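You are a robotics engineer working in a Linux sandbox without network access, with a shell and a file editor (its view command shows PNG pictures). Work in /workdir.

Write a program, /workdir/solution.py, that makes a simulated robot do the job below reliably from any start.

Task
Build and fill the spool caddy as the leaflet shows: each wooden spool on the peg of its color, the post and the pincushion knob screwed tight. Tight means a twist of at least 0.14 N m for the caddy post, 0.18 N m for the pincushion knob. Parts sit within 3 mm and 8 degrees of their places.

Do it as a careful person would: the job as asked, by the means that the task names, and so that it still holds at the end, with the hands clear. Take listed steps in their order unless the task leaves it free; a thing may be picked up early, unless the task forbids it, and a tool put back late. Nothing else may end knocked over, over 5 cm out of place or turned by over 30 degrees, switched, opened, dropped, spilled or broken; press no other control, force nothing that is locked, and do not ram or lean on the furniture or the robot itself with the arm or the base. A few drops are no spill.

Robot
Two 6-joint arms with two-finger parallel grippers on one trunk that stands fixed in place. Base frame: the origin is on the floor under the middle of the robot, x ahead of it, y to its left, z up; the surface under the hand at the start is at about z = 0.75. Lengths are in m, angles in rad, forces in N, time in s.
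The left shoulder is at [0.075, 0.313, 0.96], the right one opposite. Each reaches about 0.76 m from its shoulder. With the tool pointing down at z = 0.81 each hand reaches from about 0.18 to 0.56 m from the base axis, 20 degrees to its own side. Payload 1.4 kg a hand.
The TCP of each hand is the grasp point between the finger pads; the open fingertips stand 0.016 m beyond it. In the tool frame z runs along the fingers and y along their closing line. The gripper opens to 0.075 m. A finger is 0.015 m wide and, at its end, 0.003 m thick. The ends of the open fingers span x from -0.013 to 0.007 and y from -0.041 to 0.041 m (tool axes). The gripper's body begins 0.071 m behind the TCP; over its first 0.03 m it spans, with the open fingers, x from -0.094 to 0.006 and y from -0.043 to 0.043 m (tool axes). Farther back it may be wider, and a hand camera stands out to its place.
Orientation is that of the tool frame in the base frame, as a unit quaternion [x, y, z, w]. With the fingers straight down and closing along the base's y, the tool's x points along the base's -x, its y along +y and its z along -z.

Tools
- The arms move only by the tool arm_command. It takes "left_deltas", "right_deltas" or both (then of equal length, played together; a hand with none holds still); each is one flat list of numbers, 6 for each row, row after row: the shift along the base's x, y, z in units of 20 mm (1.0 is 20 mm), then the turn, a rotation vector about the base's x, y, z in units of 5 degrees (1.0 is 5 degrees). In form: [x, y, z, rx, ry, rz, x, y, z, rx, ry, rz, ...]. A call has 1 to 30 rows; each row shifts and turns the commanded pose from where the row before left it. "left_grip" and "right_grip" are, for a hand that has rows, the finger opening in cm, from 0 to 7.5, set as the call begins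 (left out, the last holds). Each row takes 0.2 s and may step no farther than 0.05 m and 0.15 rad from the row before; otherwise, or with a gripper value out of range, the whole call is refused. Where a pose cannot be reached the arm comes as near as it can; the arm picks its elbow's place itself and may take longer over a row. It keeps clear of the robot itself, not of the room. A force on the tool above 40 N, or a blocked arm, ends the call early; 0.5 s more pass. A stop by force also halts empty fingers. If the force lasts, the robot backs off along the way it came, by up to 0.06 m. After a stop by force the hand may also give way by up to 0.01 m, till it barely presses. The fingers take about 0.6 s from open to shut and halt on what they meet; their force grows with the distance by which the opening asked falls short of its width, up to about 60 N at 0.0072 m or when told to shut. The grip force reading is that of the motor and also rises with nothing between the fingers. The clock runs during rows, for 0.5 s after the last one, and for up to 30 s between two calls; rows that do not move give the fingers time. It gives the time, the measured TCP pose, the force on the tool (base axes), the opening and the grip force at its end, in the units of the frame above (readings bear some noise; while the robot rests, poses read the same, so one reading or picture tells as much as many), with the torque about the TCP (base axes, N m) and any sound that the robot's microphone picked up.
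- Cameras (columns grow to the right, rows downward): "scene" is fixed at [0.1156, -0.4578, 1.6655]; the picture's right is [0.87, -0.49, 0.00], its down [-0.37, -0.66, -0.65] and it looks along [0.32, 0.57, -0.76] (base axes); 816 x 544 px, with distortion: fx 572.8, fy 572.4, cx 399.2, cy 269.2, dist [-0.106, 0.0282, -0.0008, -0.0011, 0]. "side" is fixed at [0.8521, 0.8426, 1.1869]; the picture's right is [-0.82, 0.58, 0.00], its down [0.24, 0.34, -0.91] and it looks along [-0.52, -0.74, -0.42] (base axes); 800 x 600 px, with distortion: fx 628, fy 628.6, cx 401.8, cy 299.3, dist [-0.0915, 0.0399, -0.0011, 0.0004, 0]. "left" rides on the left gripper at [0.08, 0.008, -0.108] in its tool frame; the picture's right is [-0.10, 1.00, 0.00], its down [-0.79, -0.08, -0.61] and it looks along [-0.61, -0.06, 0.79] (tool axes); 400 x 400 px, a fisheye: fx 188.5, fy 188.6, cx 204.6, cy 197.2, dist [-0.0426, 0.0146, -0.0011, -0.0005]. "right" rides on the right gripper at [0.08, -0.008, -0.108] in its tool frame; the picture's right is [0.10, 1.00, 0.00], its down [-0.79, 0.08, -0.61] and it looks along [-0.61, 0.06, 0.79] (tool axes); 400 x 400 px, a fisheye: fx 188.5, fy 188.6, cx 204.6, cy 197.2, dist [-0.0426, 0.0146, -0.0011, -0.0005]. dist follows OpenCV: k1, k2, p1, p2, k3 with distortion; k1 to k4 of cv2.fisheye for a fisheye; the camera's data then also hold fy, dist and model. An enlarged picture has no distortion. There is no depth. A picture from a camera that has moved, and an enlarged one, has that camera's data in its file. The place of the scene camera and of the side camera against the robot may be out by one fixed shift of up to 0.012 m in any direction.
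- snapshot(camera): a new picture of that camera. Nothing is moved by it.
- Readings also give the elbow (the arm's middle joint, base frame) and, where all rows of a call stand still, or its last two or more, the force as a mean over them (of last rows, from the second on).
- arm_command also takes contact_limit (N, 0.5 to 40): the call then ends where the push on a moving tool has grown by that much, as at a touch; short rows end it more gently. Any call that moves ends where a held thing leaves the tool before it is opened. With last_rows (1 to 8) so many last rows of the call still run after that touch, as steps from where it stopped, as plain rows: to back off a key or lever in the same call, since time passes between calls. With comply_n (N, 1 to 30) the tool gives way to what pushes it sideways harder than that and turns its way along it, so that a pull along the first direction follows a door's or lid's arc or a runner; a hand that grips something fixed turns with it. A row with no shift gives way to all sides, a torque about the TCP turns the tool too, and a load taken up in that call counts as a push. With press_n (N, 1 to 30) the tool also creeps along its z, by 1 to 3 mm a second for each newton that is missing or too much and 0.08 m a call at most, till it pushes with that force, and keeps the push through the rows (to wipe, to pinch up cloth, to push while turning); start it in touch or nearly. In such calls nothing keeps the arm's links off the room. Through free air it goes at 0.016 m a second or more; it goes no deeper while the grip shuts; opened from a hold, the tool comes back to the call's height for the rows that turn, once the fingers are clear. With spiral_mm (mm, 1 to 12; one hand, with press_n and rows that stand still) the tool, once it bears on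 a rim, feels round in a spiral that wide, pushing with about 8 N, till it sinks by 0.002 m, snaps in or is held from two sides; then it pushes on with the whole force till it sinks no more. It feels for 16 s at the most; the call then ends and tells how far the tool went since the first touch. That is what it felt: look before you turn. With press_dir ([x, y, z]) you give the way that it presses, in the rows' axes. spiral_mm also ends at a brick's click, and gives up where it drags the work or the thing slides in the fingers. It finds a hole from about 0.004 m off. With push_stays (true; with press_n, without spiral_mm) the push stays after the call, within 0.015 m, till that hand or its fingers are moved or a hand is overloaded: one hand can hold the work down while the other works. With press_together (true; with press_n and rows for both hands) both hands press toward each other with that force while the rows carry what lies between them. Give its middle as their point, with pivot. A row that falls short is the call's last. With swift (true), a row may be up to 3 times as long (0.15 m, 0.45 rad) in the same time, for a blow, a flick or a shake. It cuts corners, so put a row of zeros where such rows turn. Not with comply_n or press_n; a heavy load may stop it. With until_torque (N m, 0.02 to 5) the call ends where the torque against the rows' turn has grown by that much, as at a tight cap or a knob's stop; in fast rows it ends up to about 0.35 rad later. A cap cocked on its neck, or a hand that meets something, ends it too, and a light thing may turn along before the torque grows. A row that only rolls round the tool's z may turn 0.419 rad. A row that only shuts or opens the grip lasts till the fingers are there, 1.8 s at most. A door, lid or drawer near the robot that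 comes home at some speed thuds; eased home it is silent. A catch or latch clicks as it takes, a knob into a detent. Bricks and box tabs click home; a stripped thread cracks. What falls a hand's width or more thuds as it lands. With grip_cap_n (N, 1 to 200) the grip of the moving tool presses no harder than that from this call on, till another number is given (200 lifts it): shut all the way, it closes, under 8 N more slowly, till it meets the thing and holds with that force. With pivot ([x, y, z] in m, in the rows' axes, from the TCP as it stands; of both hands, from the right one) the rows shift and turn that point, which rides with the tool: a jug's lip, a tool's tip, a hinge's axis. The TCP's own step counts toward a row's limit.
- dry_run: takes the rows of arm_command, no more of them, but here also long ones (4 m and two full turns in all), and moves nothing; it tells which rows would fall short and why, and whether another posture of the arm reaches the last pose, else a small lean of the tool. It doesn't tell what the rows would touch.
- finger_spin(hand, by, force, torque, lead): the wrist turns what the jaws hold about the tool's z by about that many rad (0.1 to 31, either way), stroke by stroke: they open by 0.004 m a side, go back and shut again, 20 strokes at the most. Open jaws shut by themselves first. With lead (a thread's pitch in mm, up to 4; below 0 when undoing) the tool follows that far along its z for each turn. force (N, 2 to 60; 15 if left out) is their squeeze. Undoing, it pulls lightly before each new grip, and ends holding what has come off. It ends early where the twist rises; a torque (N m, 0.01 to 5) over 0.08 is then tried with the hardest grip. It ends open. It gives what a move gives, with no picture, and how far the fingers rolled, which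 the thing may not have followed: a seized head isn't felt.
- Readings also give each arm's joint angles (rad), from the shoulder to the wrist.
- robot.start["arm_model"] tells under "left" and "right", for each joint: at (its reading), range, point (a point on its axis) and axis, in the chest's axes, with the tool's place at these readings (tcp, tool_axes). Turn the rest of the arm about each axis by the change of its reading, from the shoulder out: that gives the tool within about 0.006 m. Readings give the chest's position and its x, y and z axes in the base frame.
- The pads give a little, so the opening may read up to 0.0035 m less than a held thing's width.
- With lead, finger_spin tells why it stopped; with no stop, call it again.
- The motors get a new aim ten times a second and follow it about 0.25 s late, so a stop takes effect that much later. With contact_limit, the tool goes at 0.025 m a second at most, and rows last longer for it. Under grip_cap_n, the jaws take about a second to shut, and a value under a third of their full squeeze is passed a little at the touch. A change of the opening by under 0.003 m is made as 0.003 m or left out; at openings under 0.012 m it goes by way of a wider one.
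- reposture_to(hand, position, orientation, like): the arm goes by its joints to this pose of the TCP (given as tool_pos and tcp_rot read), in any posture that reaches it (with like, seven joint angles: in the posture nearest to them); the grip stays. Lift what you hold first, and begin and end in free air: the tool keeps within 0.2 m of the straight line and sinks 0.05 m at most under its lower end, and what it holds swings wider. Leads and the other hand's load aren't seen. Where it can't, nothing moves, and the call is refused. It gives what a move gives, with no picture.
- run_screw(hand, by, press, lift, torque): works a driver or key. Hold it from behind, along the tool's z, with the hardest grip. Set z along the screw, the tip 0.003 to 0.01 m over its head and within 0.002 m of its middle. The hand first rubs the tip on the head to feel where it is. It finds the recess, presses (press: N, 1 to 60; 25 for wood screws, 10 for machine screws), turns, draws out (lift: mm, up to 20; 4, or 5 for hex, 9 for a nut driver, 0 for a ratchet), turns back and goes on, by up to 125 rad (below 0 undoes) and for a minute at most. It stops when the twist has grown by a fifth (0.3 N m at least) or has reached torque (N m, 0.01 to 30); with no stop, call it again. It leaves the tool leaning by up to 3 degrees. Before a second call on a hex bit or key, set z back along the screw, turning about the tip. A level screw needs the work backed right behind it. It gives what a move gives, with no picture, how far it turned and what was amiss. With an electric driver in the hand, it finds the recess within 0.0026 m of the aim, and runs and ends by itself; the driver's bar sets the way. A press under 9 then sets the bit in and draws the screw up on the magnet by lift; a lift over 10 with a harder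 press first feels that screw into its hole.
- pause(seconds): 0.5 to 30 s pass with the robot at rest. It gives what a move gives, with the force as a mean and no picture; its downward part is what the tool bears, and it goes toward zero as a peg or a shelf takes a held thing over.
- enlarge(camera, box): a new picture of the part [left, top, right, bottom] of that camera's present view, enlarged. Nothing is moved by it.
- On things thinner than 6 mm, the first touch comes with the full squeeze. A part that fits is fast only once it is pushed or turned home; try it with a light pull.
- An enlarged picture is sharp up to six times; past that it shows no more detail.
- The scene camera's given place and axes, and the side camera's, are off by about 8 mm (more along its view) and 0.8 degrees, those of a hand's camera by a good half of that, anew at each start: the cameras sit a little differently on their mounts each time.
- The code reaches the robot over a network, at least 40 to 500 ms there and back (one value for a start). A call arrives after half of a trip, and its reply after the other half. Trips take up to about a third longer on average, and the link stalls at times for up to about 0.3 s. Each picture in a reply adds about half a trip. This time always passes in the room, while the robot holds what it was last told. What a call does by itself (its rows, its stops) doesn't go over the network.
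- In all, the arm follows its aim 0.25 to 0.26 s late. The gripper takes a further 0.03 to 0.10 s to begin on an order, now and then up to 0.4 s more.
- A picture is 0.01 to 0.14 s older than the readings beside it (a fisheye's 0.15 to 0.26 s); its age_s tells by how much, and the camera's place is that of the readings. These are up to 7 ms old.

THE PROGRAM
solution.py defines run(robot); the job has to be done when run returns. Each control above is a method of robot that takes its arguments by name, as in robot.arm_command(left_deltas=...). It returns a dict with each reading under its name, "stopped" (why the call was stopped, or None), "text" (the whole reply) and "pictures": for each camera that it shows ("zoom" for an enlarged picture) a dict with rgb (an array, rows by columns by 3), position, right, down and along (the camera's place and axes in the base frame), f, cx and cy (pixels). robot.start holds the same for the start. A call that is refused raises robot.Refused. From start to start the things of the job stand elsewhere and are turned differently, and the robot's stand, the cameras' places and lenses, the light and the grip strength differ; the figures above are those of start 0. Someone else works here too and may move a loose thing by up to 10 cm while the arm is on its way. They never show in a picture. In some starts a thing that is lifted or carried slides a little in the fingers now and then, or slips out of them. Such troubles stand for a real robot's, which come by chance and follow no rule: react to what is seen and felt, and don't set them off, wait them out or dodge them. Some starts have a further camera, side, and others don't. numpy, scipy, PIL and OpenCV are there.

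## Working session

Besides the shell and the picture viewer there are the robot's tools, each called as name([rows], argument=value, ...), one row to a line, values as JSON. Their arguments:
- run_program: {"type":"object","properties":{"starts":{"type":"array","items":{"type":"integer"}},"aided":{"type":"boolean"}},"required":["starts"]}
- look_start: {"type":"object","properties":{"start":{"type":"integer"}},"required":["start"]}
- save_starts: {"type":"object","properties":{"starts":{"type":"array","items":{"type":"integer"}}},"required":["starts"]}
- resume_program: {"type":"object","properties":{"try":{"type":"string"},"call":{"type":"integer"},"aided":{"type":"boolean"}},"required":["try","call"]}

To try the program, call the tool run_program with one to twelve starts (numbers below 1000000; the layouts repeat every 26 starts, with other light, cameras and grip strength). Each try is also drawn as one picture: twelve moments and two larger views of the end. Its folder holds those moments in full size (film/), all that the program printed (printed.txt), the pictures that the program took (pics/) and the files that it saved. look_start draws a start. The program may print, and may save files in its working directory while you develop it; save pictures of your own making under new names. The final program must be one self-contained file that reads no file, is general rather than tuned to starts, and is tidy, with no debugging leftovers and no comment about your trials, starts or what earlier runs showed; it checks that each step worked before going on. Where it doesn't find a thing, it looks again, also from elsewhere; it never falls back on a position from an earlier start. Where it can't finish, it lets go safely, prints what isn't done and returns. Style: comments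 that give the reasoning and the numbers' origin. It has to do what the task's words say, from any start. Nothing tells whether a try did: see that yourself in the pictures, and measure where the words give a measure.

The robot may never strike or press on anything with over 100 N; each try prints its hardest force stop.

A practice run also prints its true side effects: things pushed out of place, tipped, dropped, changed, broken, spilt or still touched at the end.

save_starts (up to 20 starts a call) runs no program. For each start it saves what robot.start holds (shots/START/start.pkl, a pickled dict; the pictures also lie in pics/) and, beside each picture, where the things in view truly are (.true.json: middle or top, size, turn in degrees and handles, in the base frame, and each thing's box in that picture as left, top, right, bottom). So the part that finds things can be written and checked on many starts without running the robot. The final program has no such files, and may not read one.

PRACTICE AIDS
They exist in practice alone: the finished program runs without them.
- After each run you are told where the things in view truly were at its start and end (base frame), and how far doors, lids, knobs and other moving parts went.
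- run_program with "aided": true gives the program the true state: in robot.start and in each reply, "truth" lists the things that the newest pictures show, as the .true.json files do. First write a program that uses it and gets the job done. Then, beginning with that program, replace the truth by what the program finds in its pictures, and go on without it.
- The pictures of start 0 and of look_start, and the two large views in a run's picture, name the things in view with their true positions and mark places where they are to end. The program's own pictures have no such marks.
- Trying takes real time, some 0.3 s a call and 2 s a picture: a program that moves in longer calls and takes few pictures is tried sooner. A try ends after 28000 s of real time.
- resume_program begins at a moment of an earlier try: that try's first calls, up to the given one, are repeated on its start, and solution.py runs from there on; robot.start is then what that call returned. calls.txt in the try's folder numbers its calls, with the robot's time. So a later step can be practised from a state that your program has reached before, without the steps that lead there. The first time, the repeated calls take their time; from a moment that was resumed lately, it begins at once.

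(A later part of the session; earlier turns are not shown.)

```bash
cd /workdir && cat src/60_planning.py
```

```text
# ---------------------------------------------------------------------------------------------
# Planning: many hand poses are tried in thought, and the least strained and cramped one is taken.
# Costs are in points: about 1 for a plain move, above 4 for an awkward one, inf for none.
# ---------------------------------------------------------------------------------------------

HOVER = 0.045       # the hand looks from this high above a grasp: the fingertips clear a spool's top
LET_GO = 0.009      # how much wider than a part the fingers open to leave it
HEADINGS = np.arange(0, 360, 10) * DEG

# How the hand may lean at a grip point, and the cost of each. For parts at the limit of its reach it
# lies flat and takes them short and high, with the very tips, so that its camera clears the table.
PLAIN, STRETCHED = np.arange(-45, 66, 5) * DEG, np.arange(50, 65, 2) * DEG
LEANS = np.r_[tool_facing(0, PLAIN), shift(-0.004, 0, 0.005) @ tool_facing(0, STRETCHED)] @ inverse(PAD)
LEAN_COSTS = np.r_[0 * PLAIN, 1.5 + 0 * STRETCHED]


@dataclass
class Grasp:
    arm: Arm
    tool: np.ndarray
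    held: np.ndarray        # the part's pose in the tool frame
    width: float
    opening: float
    cost: float

    @property
    def foot(self):
        """Where the held part's foot is now, going by the readings."""
        return (self.arm.tool @ self.held)[:3, 3]


@dataclass
class Step:
    """Carry a part to goal, which is a seat's pose or a free spot; or first turn the caddy clockwise by spin."""
    part: Thing
    grasp: Grasp
    goal: np.ndarray
    cost: float
    seat: Seat = None
    spin: float = 0.0


def ways_to_take(kind, T):
    """Families of grasps with level fingers: (tools, the part's poses once gripped, widths, costs, girth)."""
    shape, middle, tilt, leaning = kind.shape, kind.shape.middle(T), tilt_of(T), heading_of(T[:3, 2])
    heights, widths = np.array(kind.grips).T * MM
    girth, grips, leans = kind.girth * MM, np.arange(len(heights)), np.arange(len(LEANS))
    if tilt < 15 * DEG:
        grip, heading, lean = grid(grips, HEADINGS, leans)
        turned = shape.placed(middle, heading)
        yield (turned @ shift(z=heights[grip]) @ LEANS[lean], T if kind is TIER_KIND else turned,
               widths[grip], 0.15 * grip + LEAN_COSTS[lean], girth)
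        return
    flat = abs(tilt - np.pi / 2) < 12 * DEG
    grip, end, back, lean = grid(grips, [0, 1][:1 + kind.either_end], [0, np.pi], leans)
    lying = shape.placed(middle, leaning + np.pi * end, np.where(end, np.pi - tilt, tilt))
    points = (lying @ shift(z=heights[grip]))[:, :3, 3]
    # A part may be taken askew: it swings into line as the fingers close. One that leans on something may topple then.
    for skew in np.array([0, -15, 15, -30, 30, -45, 45]) * DEG:
        yield (pose(position=points) @ turn(2, leaning + back + skew) @ LEANS[lean], about(points, turn(2, skew)) @ lying, widths[grip],
               0.15 * grip + LEAN_COSTS[lean] + (3 if flat else 6) * abs(skew), girth / np.cos(skew) + min(shape.height, 0.03) * abs(np.tan(skew)))
    if flat and kind.either_end:
        # It may also be taken by its two ends.
        side, skew, lean = grid([-np.pi / 2, np.pi / 2], np.array([0, -15, 15]) * DEG, leans)
        yield (pose(position=middle + 0.002 * UP) @ turn(2, leaning + side + skew) @ LEANS[lean], about(middle, turn(2, skew)) @ T,
               shape.height + 0 * side, 0.5 + LEAN_COSTS[lean] + 3 * abs(skew), shape.height + 0.2 * girth)


class Planner:
    def __init__(self, world, arms):
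        self.world, self.arms = world, arms
        self.dice, self.whim = np.random.default_rng(0), 0.0        # after a failure, whim brings other grasps up
        self.barred = []        # tool poses at which a grasp has failed
        self.slack = 0.0        # the hand's balls are generous; where nothing else works they may overlap things by this much

    def solids(self, arm, *without):
        """The world's solids and the other hand, at home; the robot keeps its hands well apart."""
        other = next(other for other in self.arms if other is not arm)
        return self.world.solids(*without) + [(other.true(other.home) @ shift(-0.02, 0, -0.11), (0.13, 0.15))]

    def strain(self, arm, tools):
        """Cost of the postures. Near a joint's end or with a twisted wrist the arm is least exact."""
        costs = np.full(len(tools), np.inf)
        near = np.nonzero(arm.margin(joints_for(tools, arm.mount)) > -0.15)[0]
        q = arm.solve(tools[near])
        margin = np.minimum(arm.margin(q), arm.margin(arm.solve(shift(z=HOVER) @ tools[near])))
        costs[near] = np.where(margin > 0.02, 1.5 * np.clip(1 - margin / 0.25, 0, 1) ** 2 + np.abs(q[:, 4:]) @ [0.4, 0.15], np.inf)
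        return costs

    def cramp(self, tools, opening, solids, own=(), rises=(0, 0.012, 0.026, HOVER)):
        """Cost of coming straight down to these poses: each solid nearer than 9 mm counts; own only bar the way."""
        poses = (shift(z=np.array(rises))[:, None] @ tools).reshape(-1, 4, 4)
        gap = gaps(poses, hand_balls(opening), [*own, *solids], 9 * MM).reshape(len(rises), len(tools), -1).min(0)
        ground = np.array([len(half) == 3 and T[2, 2] > 0.99 for T, half in solids])
        costs = (1 - gap[:, len(own):] / (9 * MM)) ** 2 @ np.where(ground, 0.3, 2.5)
        gap[:, len(own):] += self.slack
        return np.where(gap.min(1) > 0.5 * MM, costs, np.inf)

    def blindness(self, arm, tools, points, solids):
        """Cost of the camera's view of these points: how many stretches of the sight line are barred."""
        eyes = (tools @ arm.camera)[:, :3, 3]
        line = eyes[:, None] + np.linspace(0.2, 0.85, 8)[:, None] * (points - eyes)[:, None]
        return 1.5 * np.any([distances(line, solid).min(1) < 2 * MM for solid in solids], 0)

    def grasps(self, part, T):
        """For each arm and each way that the part can sit in its hand, the best grasp at T."""
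        best = {}
        for arm in self.arms:
            solids, own = self.solids(arm, part), solids_of(part.kind, T)
            for tools, gripped, widths, liking, girth in ways_to_take(part.kind, T):
                helds, costs = inverse(tools) @ gripped, self.strain(arm, tools) + liking + self.whim * self.dice.random(len(tools))
                for failed in self.barred:
                    costs += 2.0 * ((length((tools - failed)[:, :3, 3]) < 0.02) & (length((tools - failed)[:, :3, 2]) < 25 * DEG))
                able = np.nonzero(costs < np.inf)[0]
                if not len(able):
                    continue
                costs[able] += 0.5 * self.blindness(arm, shift(z=HOVER) @ tools[able], part.kind.shape.middle(T), solids)
                # The hand comes down within 2 mm; less room than 7 mm a side is a last resort.
                for room, dislike in ((0.014, 0.0), (0.007, 1.5)):
                    opening = min(girth + room, WIDEST)
                    for i, cost in zip(able, costs[able] + dislike + self.cramp(tools[able], opening, solids, own)):
                        key = arm, np.round(helds[i] * 300).astype(int).tobytes()
                        if cost < (best[key].cost if key in best else np.inf):
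                            best[key] = Grasp(arm, tools[i], helds[i], widths[i], opening, cost)
        return list(best.values())

    def adjusted(self, part, grasp, before):
        """The grasp, planned for the part at before, moved along to where it now is; None if that will not do."""
        if part.T is None:
            return None
        arm, middle, axis = grasp.arm, part.kind.shape.middle(before), part.T[:3, 2]
        axis = -axis if part.kind.either_end and axis @ before[:3, 2] < 0 else axis
        swing = (wrap(yaw_of(part.T) - yaw_of(before), np.pi / 2) if part.kind is TIER_KIND
                 else heading_of(axis) - heading_of(before[:3, 2]) if tilt_of(before) > 15 * DEG else 0.0)
        tools = (pose(position=part.middle) @ turn(2, swing) @ pose(position=-middle) @ grasp.tool)[None]
        cost = self.strain(arm, tools) + self.cramp(tools, grasp.opening, self.solids(arm, part), solids_of(part.kind, part.T))
        alike = length(part.middle - middle) < 0.012 and axis @ before[:3, 2] > np.cos(10 * DEG)
        return replace(grasp, tool=tools[0], cost=0.0) if alike and cost[0] < grasp.cost + 1.5 else None

    def carrying(self, part, grasps, goal, seat=None, yaws=HEADINGS):
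        """The best step that sets the part down at goal, turned about the vertical by one of yaws; or None."""
        yaws = np.arange(4) * np.pi / 2 if seat and part.kind is TIER_KIND else np.array(yaws)
        goals, best = about(part.kind.shape.middle(goal), turn(2, yaws)) @ goal, None
        for arm in self.arms:
            own = [grasp for grasp in grasps if grasp.arm is arm]
            if not own:
                continue
            which, yaw = grid(np.arange(len(own)), np.arange(len(yaws)))
            tools = goals[yaw] @ inverse(np.array([grasp.held for grasp in own]))[which]
            costs = self.strain(arm, tools) + np.array([grasp.cost for grasp in own])[which] + self.whim * self.dice.random(len(tools))
            if seat:
                # At a pitch near 40 degrees the camera has the best view of part and peg.
                costs += 1.2 * np.abs(np.arctan2(-tools[:, 2, 0], -tools[:, 2, 2]) - 40 * DEG)
            solids, order = self.solids(arm, part), np.argsort(costs)
            for batch in np.array_split(order, len(order) // 100 + 1):
                batch = batch[costs[batch] < (best.cost if best else np.inf)]
                if not len(batch):
                    break
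                opening = max(own[k].width for k in which[batch]) + LET_GO
                totals = costs[batch] + self.cramp(tools[batch], opening, solids)
                if seat:
                    lift = (seat.peg + 0.004) * UP
                    totals += self.blindness(arm, pose(position=lift) @ tools[batch], goal[:3, 3] + lift, solids)
                if totals.min() < (best.cost if best else np.inf):
                    i = batch[totals.argmin()]
                    best = Step(part, own[which[i]], goals[yaw[i]], totals.min(), seat)
        return best

    def seating(self, part, grasps, limit):
        """The step that seats the part for less than limit, if need be after a turn of the caddy; or None."""
        world = self.world
        base, seats = world.base.T, world.free_seats(part)
        turnable = world.post.tight and length(seats[0].T[:2, 3]) > 0 and grasps
        for spin in np.arange(0, 360 if turnable else 1, 45) * DEG:
            world.follow(world.base, base @ turn(2, -spin))
            steps = [self.carrying(part, grasps, seat.pose, seat) for seat in seats]
            world.follow(world.base, base)
            step = min(filter(None, steps), key=lambda step: step.cost, default=None)
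            if step and step.cost < limit:
                step.spin = spin
                return step
        return None

    def spots(self, part, heading=0.0, tilt=0.0):
        """Poses at which a part turned like this can rest on flat, free ground, nearest to the base first."""
        world, shape = self.world, part.kind.shape
        points = np.stack(grid(np.arange(0.24, 0.7, 0.04), np.arange(-0.48, 0.6, 0.04), [TABLE]), -1)
        points = points[np.argsort(length(points - world.base.T[:3, 3]))]
        body = carry(shape.placed(np.zeros(3), heading, tilt), shape.rims)
        outlines = points[:, None] + body * [1, 1, 0] + 0.008 * unit(body * [1, 1, 0])
        ground = world.ground(outlines)
        room = np.min([distances(outlines + 0.024 * UP, solid).min(1) for solid in world.solids(part)[1:] if len(solid[1]) == 2 or solid[1][2] > 0.1], 0)
        # The base stands within 0.1 m of the middle of a table of 1.2 by 0.75 m that is square to the leaflet.
        local = (outlines - world.base.T[:3, 3]) @ world.leaflet[:3, :2]
        fit = (local[..., 0].min(1) > -0.33) & (np.abs(local[..., 1]).max(1) < 0.48) & (np.ptp(ground, axis=1) == 0) & (room > 0.022)
        points[:, 2] = ground[:, 0] - body[:, 2].min()
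        return shape.placed(points[fit], heading, tilt)

    def staging(self, part, grasps, goals, onward, yaws=HEADINGS):
        """The best step to one of the first few resting poses that will do, counting the cost that onward finds from there."""
        steps = filter(None, (self.carrying(part, grasps, goal, yaws=yaws) for goal in goals))
        rated = (replace(step, cost=step.cost + onward(step.goal)) for step in islice(steps, 30))
        return min(islice((step for step in rated if step.cost < np.inf), 5), key=lambda step: step.cost, default=None)

    def seating_cost(self, part, T, limit):
        step = self.seating(part, self.grasps(part, T), limit)
        return step.cost + step.spin if step else np.inf

    def fetching(self, part, grasps, limit):
        """For a part that lies beyond a grasp that stands it up: the step that lays it down better."""
        def onward(T):
            middle = part.kind.shape.middle(T)
            raising = self.carrying(part, self.grasps(part, T), shift(*middle[:2], self.world.ground(middle)))
            return min(self.seating_cost(part, T, limit), raising.cost + 3 if raising else np.inf)

        goals = np.concatenate([self.spots(part, heading, np.pi / 2) for heading in HEADINGS[::3]])
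        # Close to an arm the hand can lean back as well as forward. Chance mixes places and headings.
        away = np.min([length((goals[:, :3, 3] - arm.mount)[:, :2]) for arm in self.arms], 0)
        return self.staging(part, grasps, goals[np.argsort(away + 0.2 * self.dice.random(len(goals)))], onward, [0.0])

    def next_step(self, part, limit):
        """The next step toward the part's seat: straight there, or by way of a spot where it is taken anew."""
        grasps = self.grasps(part, part.T)
        for limit in (limit, 2 * limit, np.inf) if grasps else ():
            good = [grasp for grasp in grasps if grasp.cost < limit]
            step = (self.seating(part, good, limit)
                    or self.staging(part, good, self.spots(part), lambda T: self.seating_cost(part, T, limit))
                    or tilt_of(part.T) > 15 * DEG and self.fetching(part, good, limit))
            if step:
                return step
        return None

    def aside(self, part, grasps, clear_of):
        """The step that just sets the part down on a free spot away from clear_of, standing if it can; or None."""
        for tilt in 0.0, np.pi / 2:
            goals = self.spots(part, tilt=tilt)
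            step = self.staging(part, grasps, goals[length(goals[:, :3, 3] - clear_of) > 0.15], lambda T: 0.0)
            if step:
                return step
        return None

    def clearing(self, part):
        """The step that takes away a loose part which keeps the hand from this one; or None."""
        others = [(other, other.T) for other in self.world.loose(part.middle, 0.22) if other is not part]
        culprit = None
        for other, _ in others[:4]:
            other.T = None
            if self.next_step(part, 8):
                culprit = other
                break
        for other, T in others:
            other.T = T
        return culprit and self.aside(culprit, self.grasps(culprit, culprit.T), part.middle)

    def stands(self, arm, count):
        """Joint settings, as unlike as can be, from which the hand's camera sees the base; the nearest first."""
        middle = self.world.base.T[:3, 3] + 0.02 * UP
        heading, pitch, distance, high, wide = self.dice.uniform(
            [-100 * DEG, -30 * DEG, 0.26, 0.1, -0.3], [100 * DEG, 45 * DEG, 0.48, 0.5, 0.3], (4000, 5)).T
        cameras = tool_facing(heading_of(middle - arm.mount) + heading, pitch) @ arm.camera
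        sight = (cameras[:, :3, :3] @ unit(np.c_[wide, -high, np.ones_like(wide)])[..., None])[..., 0]
        q = arm.solve(pose(cameras[:, :3, :3], middle - distance[:, None] * sight) @ inverse(arm.camera))
        q = q[(arm.margin(q) > 0.05) & (np.abs(q[:, 4:]) < [0.9, 1.5]).all(1)]
        # An arm that is not yet calibrated may be 3 cm off, and parts that are not yet found may stand 12 cm tall.
        tools, solids = arm.true(q), self.solids(arm, self.world.base) + [(shift(z=TABLE), (2.0, 2.0, 0.085))]
        q = q[(gaps(tools, hand_balls(WIDEST), solids, 0.06).min(1) == 0.06) & (self.blindness(arm, tools, middle, solids[:-1]) == 0)]
        if len(q) < count:
            raise Trouble(f'the {arm.name} hand has no room to look round')
        chosen = [q[np.abs(q - q.mean(0)).sum(1).argmin()]]
        while len(chosen) < count:
            chosen.append(q[length((q[:, None] - chosen) * [2, 1.5, 1.5, 1, 1, 0.5]).min(1).argmax()])
        ordered = [arm.goal]
        while chosen:
            ordered.append(chosen.pop(int(np.abs(chosen - ordered[-1]).max(1).argmin())))
        return ordered[1:]

    def turning(self, part):
        """The best grasp for turning a seated part clockwise, and how far one stroke from it can go."""
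        kind, best = part.kind, (np.inf, None, 0.0)
        for arm in self.arms:
            for (height, width), pitch in ((grip, pitch) for grip in np.array(kind.grips) * MM for pitch in np.arange(30, 56, 5) * DEG):
                tools = pose(position=part.T[:3, 3] + height * UP) @ tool_facing(HEADINGS, pitch) @ inverse(PAD)
                costs = self.strain(arm, tools)
                able, opening = costs < np.inf, kind.girth * MM + 0.018
                if able.any():
                    costs[able] += self.cramp(tools[able], opening, self.solids(arm, part), solids_of(kind, part.T))
                for count in range(3, 12):
                    strokes = np.array([np.roll(costs, k) for k in range(count + 1)])
                    # Long strokes save time; the thickest grip passes on the most torque.
                    totals = strokes.max(0) + 22 / count - 200 * width
                    i = totals.argmin()
                    if totals[i] < best[0]:
                        best = totals[i], Grasp(arm, tools[i], inverse(tools[i]) @ part.T, width, opening, totals[i]), count * 10 * DEG
        if best[1] is None:
            raise Trouble(f'no hand can turn the {kind.name}')
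        return best[1:]

    def route(self, arm, T, load=None, floor=None):
        """Goals that take the hand, and its load (part, pose in the hand), up, across and down to T."""
        balls = np.r_[hand_balls(arm.opening), hand_balls(arm.grip)[:176]]
        solids = self.solids(arm, *load[:1]) if load else self.solids(arm)
        if load:
            balls = np.r_[balls, balls_of(load[0].kind, load[1])]
        if floor:
            solids.append((shift(z=floor - 0.5), (2.0, 2.0, 0.5)))
        ends, best = np.array([arm.true(arm.goal), T]), (np.inf, None)
        for rise, pull in zip(*grid([0, 0.03, 0.06, 0.1, 0.15, 0.22], [0, 0.06, 0.15])):
            if 4 * (rise + pull) > best[0]:
                continue
            # Both ends are raised above the lower one's level, and drawn in toward the shoulder.
            lifts = np.maximum(ends[:, 2, 3].min() + rise - ends[:, 2, 3], 0)
            tops = pose(position=lifts[:, None] * UP - pull * unit((ends[:, :3, 3] - arm.mount) * [1, 1, 0])) @ ends
            up, down = arm.line(tops[0], 0.12), arm.line(T, 0.12, tops[1])
            goals = np.r_[up, arm.sweep(arm.solve(tops[1]), up[-1]), down]
            if arm.margin(goals).min() < min(arm.margin(arm.goal), 0) - 0.03:
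                continue
            # The arm trails and cuts corners by up to 15 mm. Only at the very ends is it as exact as planned.
            poses = arm.true(np.linspace(np.r_[[arm.goal], goals[:-1]], goals, 3, axis=1)[:, 1:].reshape(-1, 6))
            wanted = np.minimum(0.6 * length(between(poses[:, None], ends) * np.repeat([1, 0.1], 3)).min(1) - 2 * MM, 0.025)
            short = np.maximum(wanted[:, None] - gaps(poses, balls, solids, 0.025), 0).max(0)
            cost = ((short / 0.012) ** 2).sum() + 4 * (rise + pull)
            if cost < best[0]:
                best = cost, goals, short.max()
        if best[1] is None or best[2] > 0.025:
            raise Trouble(f'the {arm.name} hand has no clear way')
        return best[1]
```

```bash
cd /workdir && cat src/65_lookout.py
```

```text
# ---------------------------------------------------------------------------------------------
# Keeping the world up to date: the first survey, searching, and checking on what is known.
# ---------------------------------------------------------------------------------------------

# The parts are laid out within 0.46 m of the base and may be moved by 0.1 m; what looks like one farther
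# off is other people's. The table within the arms' reach is searched in patches, each enlarged on its own.
SCATTER = 0.58
PATCHES, PATCH_HALF = np.stack(grid([0.33, 0.63], [0.0, -0.3, 0.3, -0.58, 0.58], [TABLE]), -1), 0.18


class Lookout:
    def __init__(self, rig, world, planner):
        self.rig, self.world, self.planner = rig, world, planner
        self.mirages = []       # (kind, place) of sightings at which the fingers found nothing

    def go(self, arm, q, load=None, grip=None, floor=None):
        """Brings the arm exactly to the joints q by a clear way."""
        arm.grip = arm.grip if grip is None else grip
        self.rig.arrive(arm, q, self.planner.route(arm, arm.true(q + LEAD_IN), load, floor), grip=grip)

    def park(self, *arms, floor=None):
        for arm in arms:
            if np.abs(arm.goal - arm.home).max() > 0.02:
                self.rig.move(arm, self.planner.route(arm, arm.true(arm.home), floor=floor))

    def screened(self, view, point):
        """The view with the leaflet masked, if that stands between the camera and this point."""
        leaflet = self.world.leaflet
        if leaflet is not None and carry(inverse(leaflet @ SHEET), np.array([view.eye, point]))[:, 2].prod() < 0:
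            view.cover(carry(leaflet, LEAFLET.outlines[0]))
        return view

    def look(self, name, points):
        return self.screened(self.rig.look(name, points), points.mean(0))

    def in_sight(self, name, points, others=()):
        """The share of these points that a camera would show, told without taking a picture."""
        view = self.screened(self.rig.masked(name, self.rig.lenses[name], points.mean(0)), points.mean(0))
        return (view.shows(view.project(points)) & ~in_front(view.eye, points, others)).mean()

    # The first survey.

    def survey(self):
        rig, world = self.rig, self.world
        for arm in rig.arms:
            rig.regain(arm)
        self.park(*rig.arms)
        self.spot_base()
        self.overview()
        rough = world.base.T
        sightings = [self.watch_base(arm) for arm in rig.arms]
        for name in rig.fixed:
            view, fit = self.sight_base(name)
            if fit and length(view.project(carry(fit.T, BASE.rims)) - view.project(carry(rough, BASE.rims))).mean() > 2 * MM * view.scale(rough[:3, 3]):
                raise Trouble('the base was moved while the arms took their bearings from it')
        world.base.T = on_table(calibrate(rig.arms, sightings, rough))
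        self.overview()
        self.search()

    def sight_base(self, name):
        base = self.world.base.T[:3, 3]
        view = self.look(name, ball(base, 0.125))
        return view, find_base(view, base, 0.07)

    def spot_base(self):
        """Finds the base roughly, anywhere on the table."""
        middle = np.array([0.5, 0.0, TABLE])
        for name in self.rig.cameras:
            self.world.base.T = ring_of_colours(self.rig.look(name, ball(middle, 0.42)), middle, 0.42, TABLE + 0.02)
            if self.world.base.T is not None:
                view, fit = self.sight_base(name)
                if fit:
                    self.world.base.T = on_table(lowered(fit.T, view.eye, fit.T[2, 3] - TABLE))
                    return
        raise Trouble('the caddy base is not to be seen')

    def overview(self):
        """Sets the cameras right by the base, and finds the leaflet and the boards."""
        world, base, views = self.world, self.world.base.T, []
        for name in self.rig.cameras:
            _, fit = self.sight_base(name)
            if fit:
                views.append(self.rig.look(name, ball(base[:3, 3] + 0.05 * UP, 0.42)))
                views[-1].T = base @ inverse(fit.T) @ views[-1].T
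                if name in self.rig.fixed:
                    self.rig.fixed[name] = views[-1].T
        world.leaflet = find_leaflet(views, base) if views else None
        if world.leaflet is None:
            raise Trouble('the leaflet, which the arms have to miss, is not to be made out')
        for view in views:
            view.cover(carry(world.leaflet, LEAFLET.outlines[0]))
        world.boards = find_boards(views, base)

    def watch_base(self, arm):
        """Sightings of the base from nine stands; on the way the camera is shown the fingers."""
        sightings, fingers = [], []
        for i, q in enumerate(self.planner.stands(arm, 9)):
            self.go(arm, q, grip={1: 0.06, 3: 0.02, 5: 0.04}.get(i, WIDEST), floor=TABLE + 0.115)
            if arm.grip < WIDEST:
                points = np.vstack([*both_fingers(FINGER + 0.004 * UP, arm.opening + 0.024), ball(0.017 * UP, 0.022)])
                view = View(self.rig.enlarge(arm.name, arm.camera_read, points), arm.camera_read)
                fingers.append((view, Outline(*both_fingers(FINGER, arm.opening))))
            view, fit = self.sight_base(arm.name)
            if fit:
                # Beyond the picture's own doubt the joints scatter by about half a millimetre.
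                spread = np.linalg.inv(fit.information) + np.linalg.inv(doubt(0.5 * MM, 0.002))
                sightings.append((arm.now, inverse(view.T) @ fit.T, np.linalg.cholesky(np.linalg.inv(spread)).T))
        self.park(arm, floor=TABLE + 0.115)
        if len(sightings) < 5:
            raise Trouble(f'the {arm.name} camera does not see the base')
        place_camera(arm, fingers)
        return sightings

    # Loose parts.

    def search(self, names=None, thorough=False):
        """Looks for all parts whose place is not known; a thorough search takes in the tops of base and tier."""
        world, doubtful = self.world, []
        patches = [(None, centre, PATCH_HALF) for centre in PATCHES]
        patches += [(host, host.T[:3, 3] + top * UP, host.kind.shape.radius)
                    for host, top in ((world.base, 0.02), (world.tier, 0.007)) if thorough and host.T is not None]
        for name in names or self.rig.cameras:
            kinds = dict.fromkeys(part.kind for part in world.parts if part.T is None)
            found = [sighting for patch in patches if kinds for sighting in self.scan(name, kinds, *patch)]
            tried = list(self.mirages)
            for _, kind, place, host in sorted(found, key=lambda sighting: -sighting[0]):
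                eye = self.rig.camera(name)[:3, 3]
                known = in_front(eye, lowered(pose(position=place), eye, 0.017)[None, :3, 3], world.shapes(host))[0]
                if world.missing(kind) and not known and not any(other is kind and length(spot - place) < 0.015 for other, spot in tried):
                    tried.append((kind, place))
                    view = self.look(name, ball(place, 1.4 * kind.shape.span + 0.02))
                    fit = recognise(view, kind, place, 0.012 + 0.4 * kind.shape.span, world.shapes())
                    if fit and fit.support > kind.support + SURE:
                        world.missing(kind).T = world.settled(kind, fit.T, view.eye)
                    elif fit:
                        doubtful.append((fit.support, kind, world.settled(kind, fit.T, view.eye)))
        # Weak fits count only where no camera has found anything better.
        for _, kind, T in sorted(doubtful, key=lambda sighting: -sighting[0]):
            if world.missing(kind) and not world.loose(kind.shape.middle(T), 0.015):
                world.missing(kind).T = T

    def scan(self, name, kinds, host, centre, half):
        """Sightings on one patch of the table, or of a host's top: (clearness, kind, place, host)."""
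        points = centre + half * np.stack(grid([-1, 0, 1], [-1, 0, 1], [0]), -1)
        if self.in_sight(name, points) < 0.2:
            return []
        view = self.look(name, points)
        # The leaflet's pictures would pass for parts; but real ones may lean on its lowest 5 cm.
        view.cover(carry(self.world.leaflet @ SHEET @ shift(x=0.025), SHEET_CORNERS * [5 / 6, 1, 1]))
        for thing in self.world.things(host):
            if thing.middle[2] > centre[2]:
                view.cover(carry(thing.T, thing.kind.shape.rims))
        return [(clearness, kind, place, host) for kind in kinds for clearness, place in sightings(view, kind, centre, half)
                if length(place - self.world.base.middle) < SCATTER]

    def hunt(self, part):
        """Searches till the part is found: from home, then from stands all round the base."""
        self.park(*self.rig.arms)
        for thorough in False, True:
            if part.T is None:
                self.search(thorough=thorough)
        for arm in self.rig.arms:
            for q in self.planner.stands(arm, 4) if part.T is None else ():
                if part.T is None:
                    self.go(arm, q, floor=TABLE + 0.115)
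                    self.search([arm.name], thorough=True)
            self.park(arm)
        if part.T is None:
            self.mirages.clear()
            raise Trouble(f'the {part.kind.name} is not to be found')

    def confirm(self, part, names):
        """Measures a part anew with the first of these cameras that shows it. False if it has gone."""
        kind, others, missed = part.kind, self.world.shapes(part), False
        for name in names:
            if self.in_sight(name, carry(part.T, kind.shape.rims), others) < 0.6:
                continue
            view = self.look(name, kind.shape.around(part.T, 0.025))
            fit = refit(view, kind, part.T, 0.006 if part.seat else 0.012, others)
            if not part.seat and not (fit and fit.support > kind.support + 0.15):
                fit = best_fit(fit, recognise(view, kind, part.middle, 0.025, others))
            if fit:
                # A camera that is far off does not improve on what is known, unless the part has moved.
                T = self.world.settled(kind, fit.T, view.eye)
                if not part.seat and (length(part.middle - view.eye) < 0.35 or length(kind.shape.middle(T) - part.middle) > 0.008):
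                    part.T = T
                return True
            missed = True
        return not missed

    def review(self, parts, names):
        """Checks on these loose parts, which someone may have moved, and looks for any that have gone."""
        gone = [part for part in parts if not self.confirm(part, names)]
        for part in gone:
            part.T = None
        if gone:
            self.search()

    # The caddy, and parts on their way to it.

    def locate_caddy(self, names, turned=0.0):
        """Measures the caddy anew; it may have been turned clockwise by up to so much, or moved by someone."""
        world, shape = self.world, self.world.caddy()
        for radius, yaws in (0.015, np.arange(12, -13 - turned / DEG, -4)), (0.13, np.arange(0, 360, 8)):
            for name in sorted(names, key=lambda name: radius > 0.1 and name not in self.rig.fixed):
                base = world.base.T
                if self.in_sight(name, carry(base, BASE.rims)) < 0.4:
                    continue
                view = self.look(name, np.r_[ball(base[:3, 3], 0.09 + radius), base[None, :3, 3] + shape.height * UP])
                for reach, turns in (radius, yaws), (0.012, np.arange(-6, 7, 3)):
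                    base, _ = max((slide(view, shape, base @ turn(2, yaw * DEG), reach) for yaw in turns), key=lambda trial: trial[1])
                    base = lowered(base, view.eye, base[2, 3] - TABLE)
                fit = Fit([(view, shape)], base, doubt(0.005, (0.012, 0.012, 0.05)))
                if fit.support > 0.4 and coloured(view, shape, fit.T, PEG_COLOURS[:-1]):
                    world.follow(world.base, fit.T)
                    return
        raise Trouble('the caddy is not to be made out')

    def in_hand(self, arm, part, held):
        """The pose in the tool frame of a part that should be at held."""
        T, others = arm.tool @ held, self.world.shapes(part)
        if arm.holding and in_front(self.rig.camera(arm.name)[:3, 3], carry(T, part.kind.shape.rims), others).mean() > 0.3:
            return held     # something is in the way, so the fingers' word has to do
        fit = arm.holding and refit_held(self.look(arm.name, part.kind.shape.around(T, 0.012)), part.kind, T, arm.tool, others)
        if not fit:
            raise Trouble(f'the {part.kind.name} is not to be seen in the hand')
        return inverse(arm.tool) @ fit.T

    def gauge(self, arm, part, seat, held=None):
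        """The part's pose measured against its host, and its pose in the hand if it is held; None if it is not there.

        Part and host are seen in the same pictures, so the arm's errors drop out. The hand's camera is
        weak on distance; cameras that look from other sides make up for that.
        """
        world, host, kind = self.world, seat.host, part.kind
        shape = TIER_WITH_STUD if host is world.tier else BASE_WITH_POST if world.post.tight else BASE
        others = world.shapes(part, host, world.post if world.post.tight else None)
        T = part.T if held is None else arm.tool @ held
        points = np.r_[kind.shape.around(T, 0.008), ball(seat.pose[:3, 3] + seat.peg * UP, 0.045), ball(host.T[:3, 3], 0.045)]
        view = self.look(arm.name, points)
        T = part.T if held is None else arm.tool @ held
        correction = register(view, shape, host.T, 0.012, others + [(kind.shape, T)])
        if correction is None:
            raise Trouble(f'the {host.kind.name} is not where it was')
        tool, around = correction @ arm.tool, others + [(shape, host.T)]
        fit = refit(view, kind, part.T, 4 * MM, around, HAND_SHADE) if held is None else refit_held(view, kind, tool @ held, tool, around)
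        if not fit:
            return None, None
        sights = [(view, kind.shape)]
        for name in self.rig.cameras_from(arm)[1:]:
            if self.in_sight(name, carry(fit.T, kind.shape.rims), others) > 0.3 and self.in_sight(name, carry(host.T, shape.rims)) > 0.3:
                view = self.look(name, np.r_[points, host.kind.shape.around(host.T, 0.0)])
                if register(view, shape, host.T, 0.008, others + [(kind.shape, fit.T)]) is not None:
                    sights.append((view, kind.shape))
        T = Fit(sights, fit.T, doubt(0.003, 0.06), around, reaches=(4, 3, 2, 2)).T
        relative = inverse(host.T) @ T
        world.follow(host, inverse(correction) @ host.T)
        return host.T @ relative, inverse(tool) @ T
```

```bash
cd /workdir && cat src/70_job.py
```

```text
# ---------------------------------------------------------------------------------------------
# The job.
# ---------------------------------------------------------------------------------------------

SQUEEZE = 0.009     # asking for this much less than a part's width gives the full grip
GAP = 0.007         # a part is lined up this far above the tip of its peg
ENTERED = 0.004     # a part whose foot reads this far below the tip is on; on the chamfer it reads 3 mm at most
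PITCH = 0.001       # of both threads
# How closely a correction has to meet the wanted shift (m) and turn (rad): tilt matters less than place.
EXACT = np.array([1e-4, 1e-4, 1e-4, 0.01, 0.01, 0.01])


def misplacement(part, T, target):
    """The step from the part's pose T to target. Only the tier's yaw counts, and that by quarter turns."""
    yaw = wrap(yaw_of(target) - yaw_of(T), np.pi / 2) if part.kind is TIER_KIND else 0.0
    return np.r_[target[:3, 3] - T[:3, 3], np.cross(T[:3, 2], UP)[:2], yaw]


class Job:
    def __init__(self, robot):
        self.rig, self.world = Rig(robot), World()
        self.planner = Planner(self.world, self.rig.arms)
        self.lookout = Lookout(self.rig, self.world, self.planner)
        self.surveyed = False
        self.carried = None     # the step whose part is in a hand
        self.upset = False      # whether something went wrong and has not been cleared up

    # Small moves.

    def hover(self, grasp):
        self.lookout.park(*(arm for arm in self.rig.arms if arm is not grasp.arm))
        self.lookout.go(grasp.arm, grasp.arm.solve(shift(z=HOVER) @ grasp.tool), grip=grasp.opening)

    def descend(self, arm, tool):
        q = arm.solve(tool)
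        self.rig.arrive(arm, q, arm.line(arm.true(q + LEAD_IN), 0.06))

    def rise(self, arm, by=HOVER, speed=0.06):
        self.rig.move(arm, arm.line(shift(z=by) @ arm.true(arm.goal), speed))

    def let_go(self, grasp):
        self.carried = None
        self.rig.move(grasp.arm, grip=grasp.width + LET_GO)
        self.rise(grasp.arm)

    # Taking a part and putting it somewhere.

    def take(self, step):
        """Picks the step's part up. False if a close look shows that the step has to be planned anew."""
        part, arm, before = step.part, step.grasp.arm, step.part.T
        self.hover(step.grasp)
        self.lookout.review(self.world.loose(part.middle, 0.22), self.rig.cameras_from(arm))
        step.grasp = grasp = self.planner.adjusted(part, step.grasp, before)
        if not grasp:
            return False
        self.descend(arm, grasp.tool)
        if (arm.tool - grasp.tool)[2, 3] > 0.005:
            self.planner.barred.append(grasp.tool)
            raise Trouble(f'the hand does not get down to the {part.kind.name}')
        self.rig.move(arm, grip=grasp.width - SQUEEZE)
        if not arm.holding:
            self.planner.barred.append(grasp.tool)
            self.lookout.mirages.append((part.kind, part.middle))
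            part.T = None
            raise Trouble(f'the fingers missed the {part.kind.name}')
        # Along the pads the part sits off by as much as the hand did; across them it was centred.
        grasp.held = pose(position=(inverse(arm.tool) @ grasp.tool)[:3, 3] * [1, 0, 1]) @ grasp.held
        self.carried = step
        self.rise(arm)
        grasp.held = self.lookout.in_hand(arm, part, grasp.held)
        return True

    def bring(self, step):
        """Carries the part to just above its goal. It may slide on the way, and the plan then follows."""
        part, grasp, arm = step.part, step.grasp, step.grasp.arm
        yaws = HEADINGS if tilt_of(step.goal) < 15 * DEG else np.array([0, -10, 10]) * DEG
        for _ in range(3):
            plan = self.planner.carrying(part, [grasp], step.goal, step.seat, yaws)
            if not plan:
                break
            above = shift(z=step.seat.peg + 0.014 if step.seat else 0.03) @ plan.goal
            self.lookout.go(arm, arm.solve(above @ inverse(grasp.held)), (part, grasp.held))
            planned, grasp.held = grasp.held, self.lookout.in_hand(arm, part, grasp.held)
            if length((planned - grasp.held)[:3, 3]) < 0.005 and length((planned - grasp.held)[:3, 2]) < 6 * DEG:
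                step.goal = plan.goal
                return
        raise Trouble(f'the {part.kind.name} sits badly in the hand')

    def set_down(self, step):
        """Sets the part on the ground, aiming a millimetre low so that it does not drop."""
        self.descend(step.grasp.arm, shift(z=-MM) @ step.goal @ inverse(step.grasp.held))
        step.part.T = step.goal
        self.let_go(step.grasp)

    def line_up(self, step):
        """Brings the part roughly over its peg. Gives its pose on the peg's tip, by this arm's own reckoning."""
        part, seat, grasp, arm = step.part, step.seat, step.grasp, step.grasp.arm
        exact = EXACT * [1, 1, 1, 1, 1, 1 if part.kind is TIER_KIND else 100]
        for tries in range(6):
            T, held = self.lookout.gauge(arm, part, seat, grasp.held) if arm.holding else (None, None)
            if T is None:
                raise Trouble(f'the {part.kind.name} is not to be seen in the hand')
            grasp.held, move = held, misplacement(part, T, shift(z=seat.peg) @ seat.pose)
            top = nudged(arm.tool @ held, move)
            move[:3] += GAP * arm.slant(grasp.foot)
            if length(move[:2]) < (2.5 + tries / 2) * MM and abs(move[2]) < 3.5 * MM and length(move[3:]) < (1.5 + tries / 3) * DEG:
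                return top
            if length(move[:3]) > 0.03 or length(move[3:]) > 15 * DEG:
                break
            self.rig.arrive(arm, arm.now + arm.share(grasp.foot, move, exact))
        raise Trouble(f'the {part.kind.name} cannot be lined up with its peg')

    def enter(self, grasp, tip):
        """Threads the part onto the peg's tip, and tells whether it went on.

        Whole moves scatter by 2 mm, but a bore finds its peg only from 1.5 mm off. So single joints are
        jogged till the readings show the aim right; then the shoulder alone sinks, which keeps the aim.
        """
        arm, upright = grasp.arm, grasp.arm.tool
        effect, slant = arm.motion(arm.now, grasp.foot), arm.slant(grasp.foot)
        lift = np.eye(6)[1] / effect[1, 2]
        tilting = 0.012     # a degree of tilt is as bad as 0.2 mm of miss
        rates = np.c_[(effect[:, :3] - effect[:, 2:3] * slant)[:, :2], tilting * effect[:, 3:5]]
        for tries in range(6):
            off = grasp.foot - tip
            miss = (off - off[2] * slant)[:2]
            change = arm.trim(np.r_[miss, tilting * between(upright, arm.tool)[3:5]], rates) * (length(miss) > (0.4 + 0.1 * tries) * MM)
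            excess = off[2] + change @ effect[:, 2] - 4 * MM        # the aim is taken from 2 to 6 mm over the tip
            change -= lift * excess * (abs(excess) > 2 * MM)
            if not change.any():
                break
            self.rig.jog(arm, change)
        self.rig.jog(arm, lift * ((tip - grasp.foot)[2] - 0.005), 2)
        for force in 3.5, 5.0:
            if (tip - grasp.foot)[2] < ENTERED:
                self.rig.wiggle(arm, grasp.foot, force)
        return (tip - grasp.foot)[2] > ENTERED

    def put_on(self, step):
        part, seat, grasp, arm = step.part, step.seat, step.grasp, step.grasp.arm
        # The foot swings toward the shoulder as it sinks, so it is aimed a little beyond the peg. That is
        # also the way in which the cameras are least sure, so later tries aim farther and nearer.
        for beyond in np.array([0.6, 0.6, 1.8, -0.6, 0.6]) * MM:
            top = self.line_up(step)
            if self.enter(grasp, top[:3, 3] + beyond * unit((top[:3, 3] - arm.mount) * [1, 1, 0])):
                break
            self.rig.arrive(arm, arm.solve(pose(position=GAP * arm.slant(grasp.foot)) @ top @ inverse(grasp.held)), arm.line(shift(z=GAP) @ arm.tool))
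        else:
            raise Trouble(f'the {part.kind.name} does not go onto its peg')
        # Whatever happens now, the part stays: pulled off, it may jam and take the caddy along.
        self.carried, part.seat, part.T = None, seat, shift(z=part.thread) @ seat.pose
        down = shift(z=part.thread - seat.peg - MM) @ top @ inverse(grasp.held)
        self.rig.move(arm, arm.line(down, 0.03))
        if (arm.tool - down)[2, 3] > 4 * MM:
            self.rig.wiggle(arm, grasp.foot, 3.5)
        self.let_go(grasp)
        self.inspect(arm, part)

    def inspect(self, arm, part):
        """Makes sure that a part which was let go sits on its seat."""
        seat = part.seat
        T, _ = self.lookout.gauge(arm, part, seat)
        if T is None:
            self.lookout.park(arm)
            sits = self.lookout.confirm(part, self.rig.cameras)
        else:
            # A part that is this near is round its peg; only the wide thimble has room to be off its place there.
            off = misplacement(part, T, shift(z=part.thread) @ seat.pose)
            sits = length(off[:3]) < (2.5 if part.kind is THIMBLE_KIND else 5) * MM and length(off[3:]) < 6 * DEG
        if not sits:
            part.seat, part.T = None, T
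            raise Trouble(f'the {part.kind.name} does not sit right')
        part.T = seat.pose if T is None else seat.pose @ turn(2, -off[5])

    # Turning, clockwise only: that is what tightens, so turning the caddy undoes nothing.

    def reach_for(self, part):
        """Puts the open fingers round a seated part. Gives the grasp and how far a stroke from it can go."""
        for _ in range(3):
            (grasp, sweep), before = self.planner.turning(part), part.middle
            self.hover(grasp)
            self.lookout.locate_caddy(self.rig.cameras_from(grasp.arm))
            if length(part.middle - before) < 0.008:
                grasp.tool = pose(position=part.middle - before) @ grasp.tool
                self.descend(grasp.arm, grasp.tool)
                return grasp, sweep
        raise Trouble('the caddy does not stay in one place')

    def stroke(self, grasp, angle, press=0.0):
        """Grips, turns, lets go and comes back. Gives how far the caddy turned along."""
        arm, base = grasp.arm, self.world.base
        # Each grip pulls the caddy back under the hand. Following it every time would let it wander.
        off = (base.T - grasp.tool @ PAD)[:3, 3] * [1, 1, 0]
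        if length(off) > 0.02:
            raise Trouble('the caddy has shifted')
        if length(off) > 0.005:
            grasp.tool = pose(position=off - 0.002 * unit(off)) @ grasp.tool
            self.rig.move(arm, arm.line(grasp.tool))
        centre = (grasp.tool @ PAD)[:3, 3]
        arc = arm.solve(about(centre, turn(2, np.linspace(0, -angle, int(angle / 0.11) + 2))) @ grasp.tool)
        self.rig.move(arm, grip=grasp.width - SQUEEZE, settle=1)
        if not arm.holding:
            raise Trouble('the fingers missed what they were to turn')
        self.rig.move(arm, [*(arm.pushing(q, centre, -press * UP) for q in (arc[0], *arc, arc[-1])), arc[-1]], settle=0)
        self.rig.move(arm, grip=grasp.opening, settle=1)
        self.rig.move(arm, arc[::-1], settle=1)
        yaw = yaw_of(base.T)
        self.lookout.locate_caddy(self.rig.cameras_from(arm), angle)
        return wrap(yaw - yaw_of(base.T))

    def screw(self, part):
        """Turns the part until the whole caddy turns with it, though it is pressed onto the table."""
        grasp, sweep = self.reach_for(part)
        needed = 2 * np.pi * part.thread / PITCH
        for turned in np.arange(0, 2 * needed, sweep):
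            if self.stroke(grasp, sweep, part.press) > 25 * DEG:
                break
            # Long past the thread's length it is the fingers that slip, at about 0.3 N m or more. If the caddy
            # follows them once it is not pressed, that shows that the thread is home.
            if turned > 1.35 * needed and self.stroke(grasp, sweep) > 25 * DEG:
                self.stroke(grasp, sweep, part.press)
                break
        else:
            raise Trouble(f'the {part.kind.name} does not get tight')
        self.rise(grasp.arm)
        T, _ = self.lookout.gauge(grasp.arm, part, part.seat)
        if T is not None and (T - part.seat.pose)[2, 3] > 1.5 * MM:
            raise Trouble(f'the {part.kind.name} binds before it is down')
        part.tight = True

    def turn_caddy(self, angle):
        grasp, sweep = self.reach_for(self.world.knob if self.world.knob.tight else self.world.post)
        while angle > 8 * DEG:
            # The hand's give and the slip of the pads lose about 4 degrees a stroke.
            turned = self.stroke(grasp, min(angle + 4 * DEG, sweep))
            if turned < 3 * DEG:
                raise Trouble('the caddy does not turn')
            angle -= turned
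        self.rise(grasp.arm)

    # The whole.

    def install(self, part):
        """Takes a part to its seat in as many steps as that needs."""
        for steps in range(8):
            if part.seat:
                return part.done or self.screw(part)
            if part.T is None:
                self.lookout.hunt(part)
            # With each step taken, a more awkward move is accepted rather than yet another step.
            step = self.planner.next_step(part, 4 + steps) or self.planner.slack and self.planner.clearing(part)
            if not step:
                raise Trouble(f'no hand can get at the {part.kind.name}')
            if step.spin:
                self.turn_caddy(step.spin)
            elif self.take(step):
                self.bring(step)
                self.put_on(step) if step.seat else self.set_down(step)
        raise Trouble(f'the {part.kind.name} does not get any nearer to its seat')

    def unload(self):
        """Sets down what a hand still holds after a mishap: on a free spot, or else where it was taken."""
        step, grasp, arm = self.carried, self.carried.grasp, self.carried.grasp.arm
        self.rig.move(arm)
        if not arm.holding:
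            step.part.T, self.carried = None, None
            return
        self.rise(arm, 0.035)
        with suppress(Trouble):
            self.lookout.locate_caddy(self.rig.cameras)
            grasp.held = self.lookout.in_hand(arm, step.part, grasp.held)
        self.carried = self.planner.aside(step.part, [grasp], self.world.base.middle) or Step(step.part, grasp, grasp.tool @ grasp.held, 0.0)
        self.lookout.go(arm, arm.solve(shift(z=0.03) @ self.carried.goal @ inverse(grasp.held)), (step.part, grasp.held))
        self.set_down(self.carried)

    def recover(self):
        """Gets the hands empty and clear, and takes stock."""
        if self.carried:
            self.unload()
        for arm in self.rig.arms:
            if arm.tool[2, 3] < TABLE + 0.2:
                if arm.holding:
                    self.rig.move(arm, grip=arm.opening + 0.004 + LET_GO)
                self.rise(arm)
        self.lookout.park(*self.rig.arms)
        if self.surveyed:
            self.lookout.locate_caddy(self.rig.cameras, np.pi / 2)
            self.lookout.review(self.world.loose(self.world.base.middle, np.inf), self.rig.cameras)
        self.upset = False

    def persist(self, task, *arguments, attempts=5):
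        """Tries a task till it works, clearing up in between and planning a little differently each time."""
        for attempt in range(attempts):
            self.planner.whim, self.planner.slack = 0.4 * attempt, 0.002 * attempt
            try:
                if self.upset:
                    self.recover()
                task(*arguments)
                return True
            except Trouble as trouble:
                print(f'Setback: {trouble}.')
                self.upset = True
        return False

    def turn_back(self, yaw):
        """Turns the caddy on till it faces as it did."""
        angle = (yaw_of(self.world.base.T) - yaw) % (2 * np.pi)
        if abs(wrap(angle)) > 20 * DEG:
            self.turn_caddy(angle)

    def run(self):
        world = self.world
        self.surveyed = self.persist(self.lookout.survey, attempts=3)
        if self.surveyed:
            yaw = yaw_of(world.base.T)
            # A second round makes up for what went wrong in the first, or was upset later.
            for _ in range(2):
                for part in world.parts:
                    if not part.done and world.ready_for(part):
                        self.persist(self.install, part)
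                if world.knob.tight:
                    self.persist(self.turn_back, yaw)
                self.persist(self.check, attempts=2)
                if all(part.done for part in world.parts):
                    break
        undone = [part.kind.name for part in world.parts if not part.done]
        print('Not done: ' + ', '.join(undone) + '.' if undone else 'The caddy is built and filled.')

    def check(self):
        """With the hands clear, makes sure that all that only sits on its peg is still there."""
        self.recover()
        for part in self.world.parts:
            if part.seat and not part.thread and part is not self.world.tier and not self.lookout.confirm(part, self.rig.cameras):
                part.seat, part.T = None, None


def run(robot):
    Job(robot).run()
```

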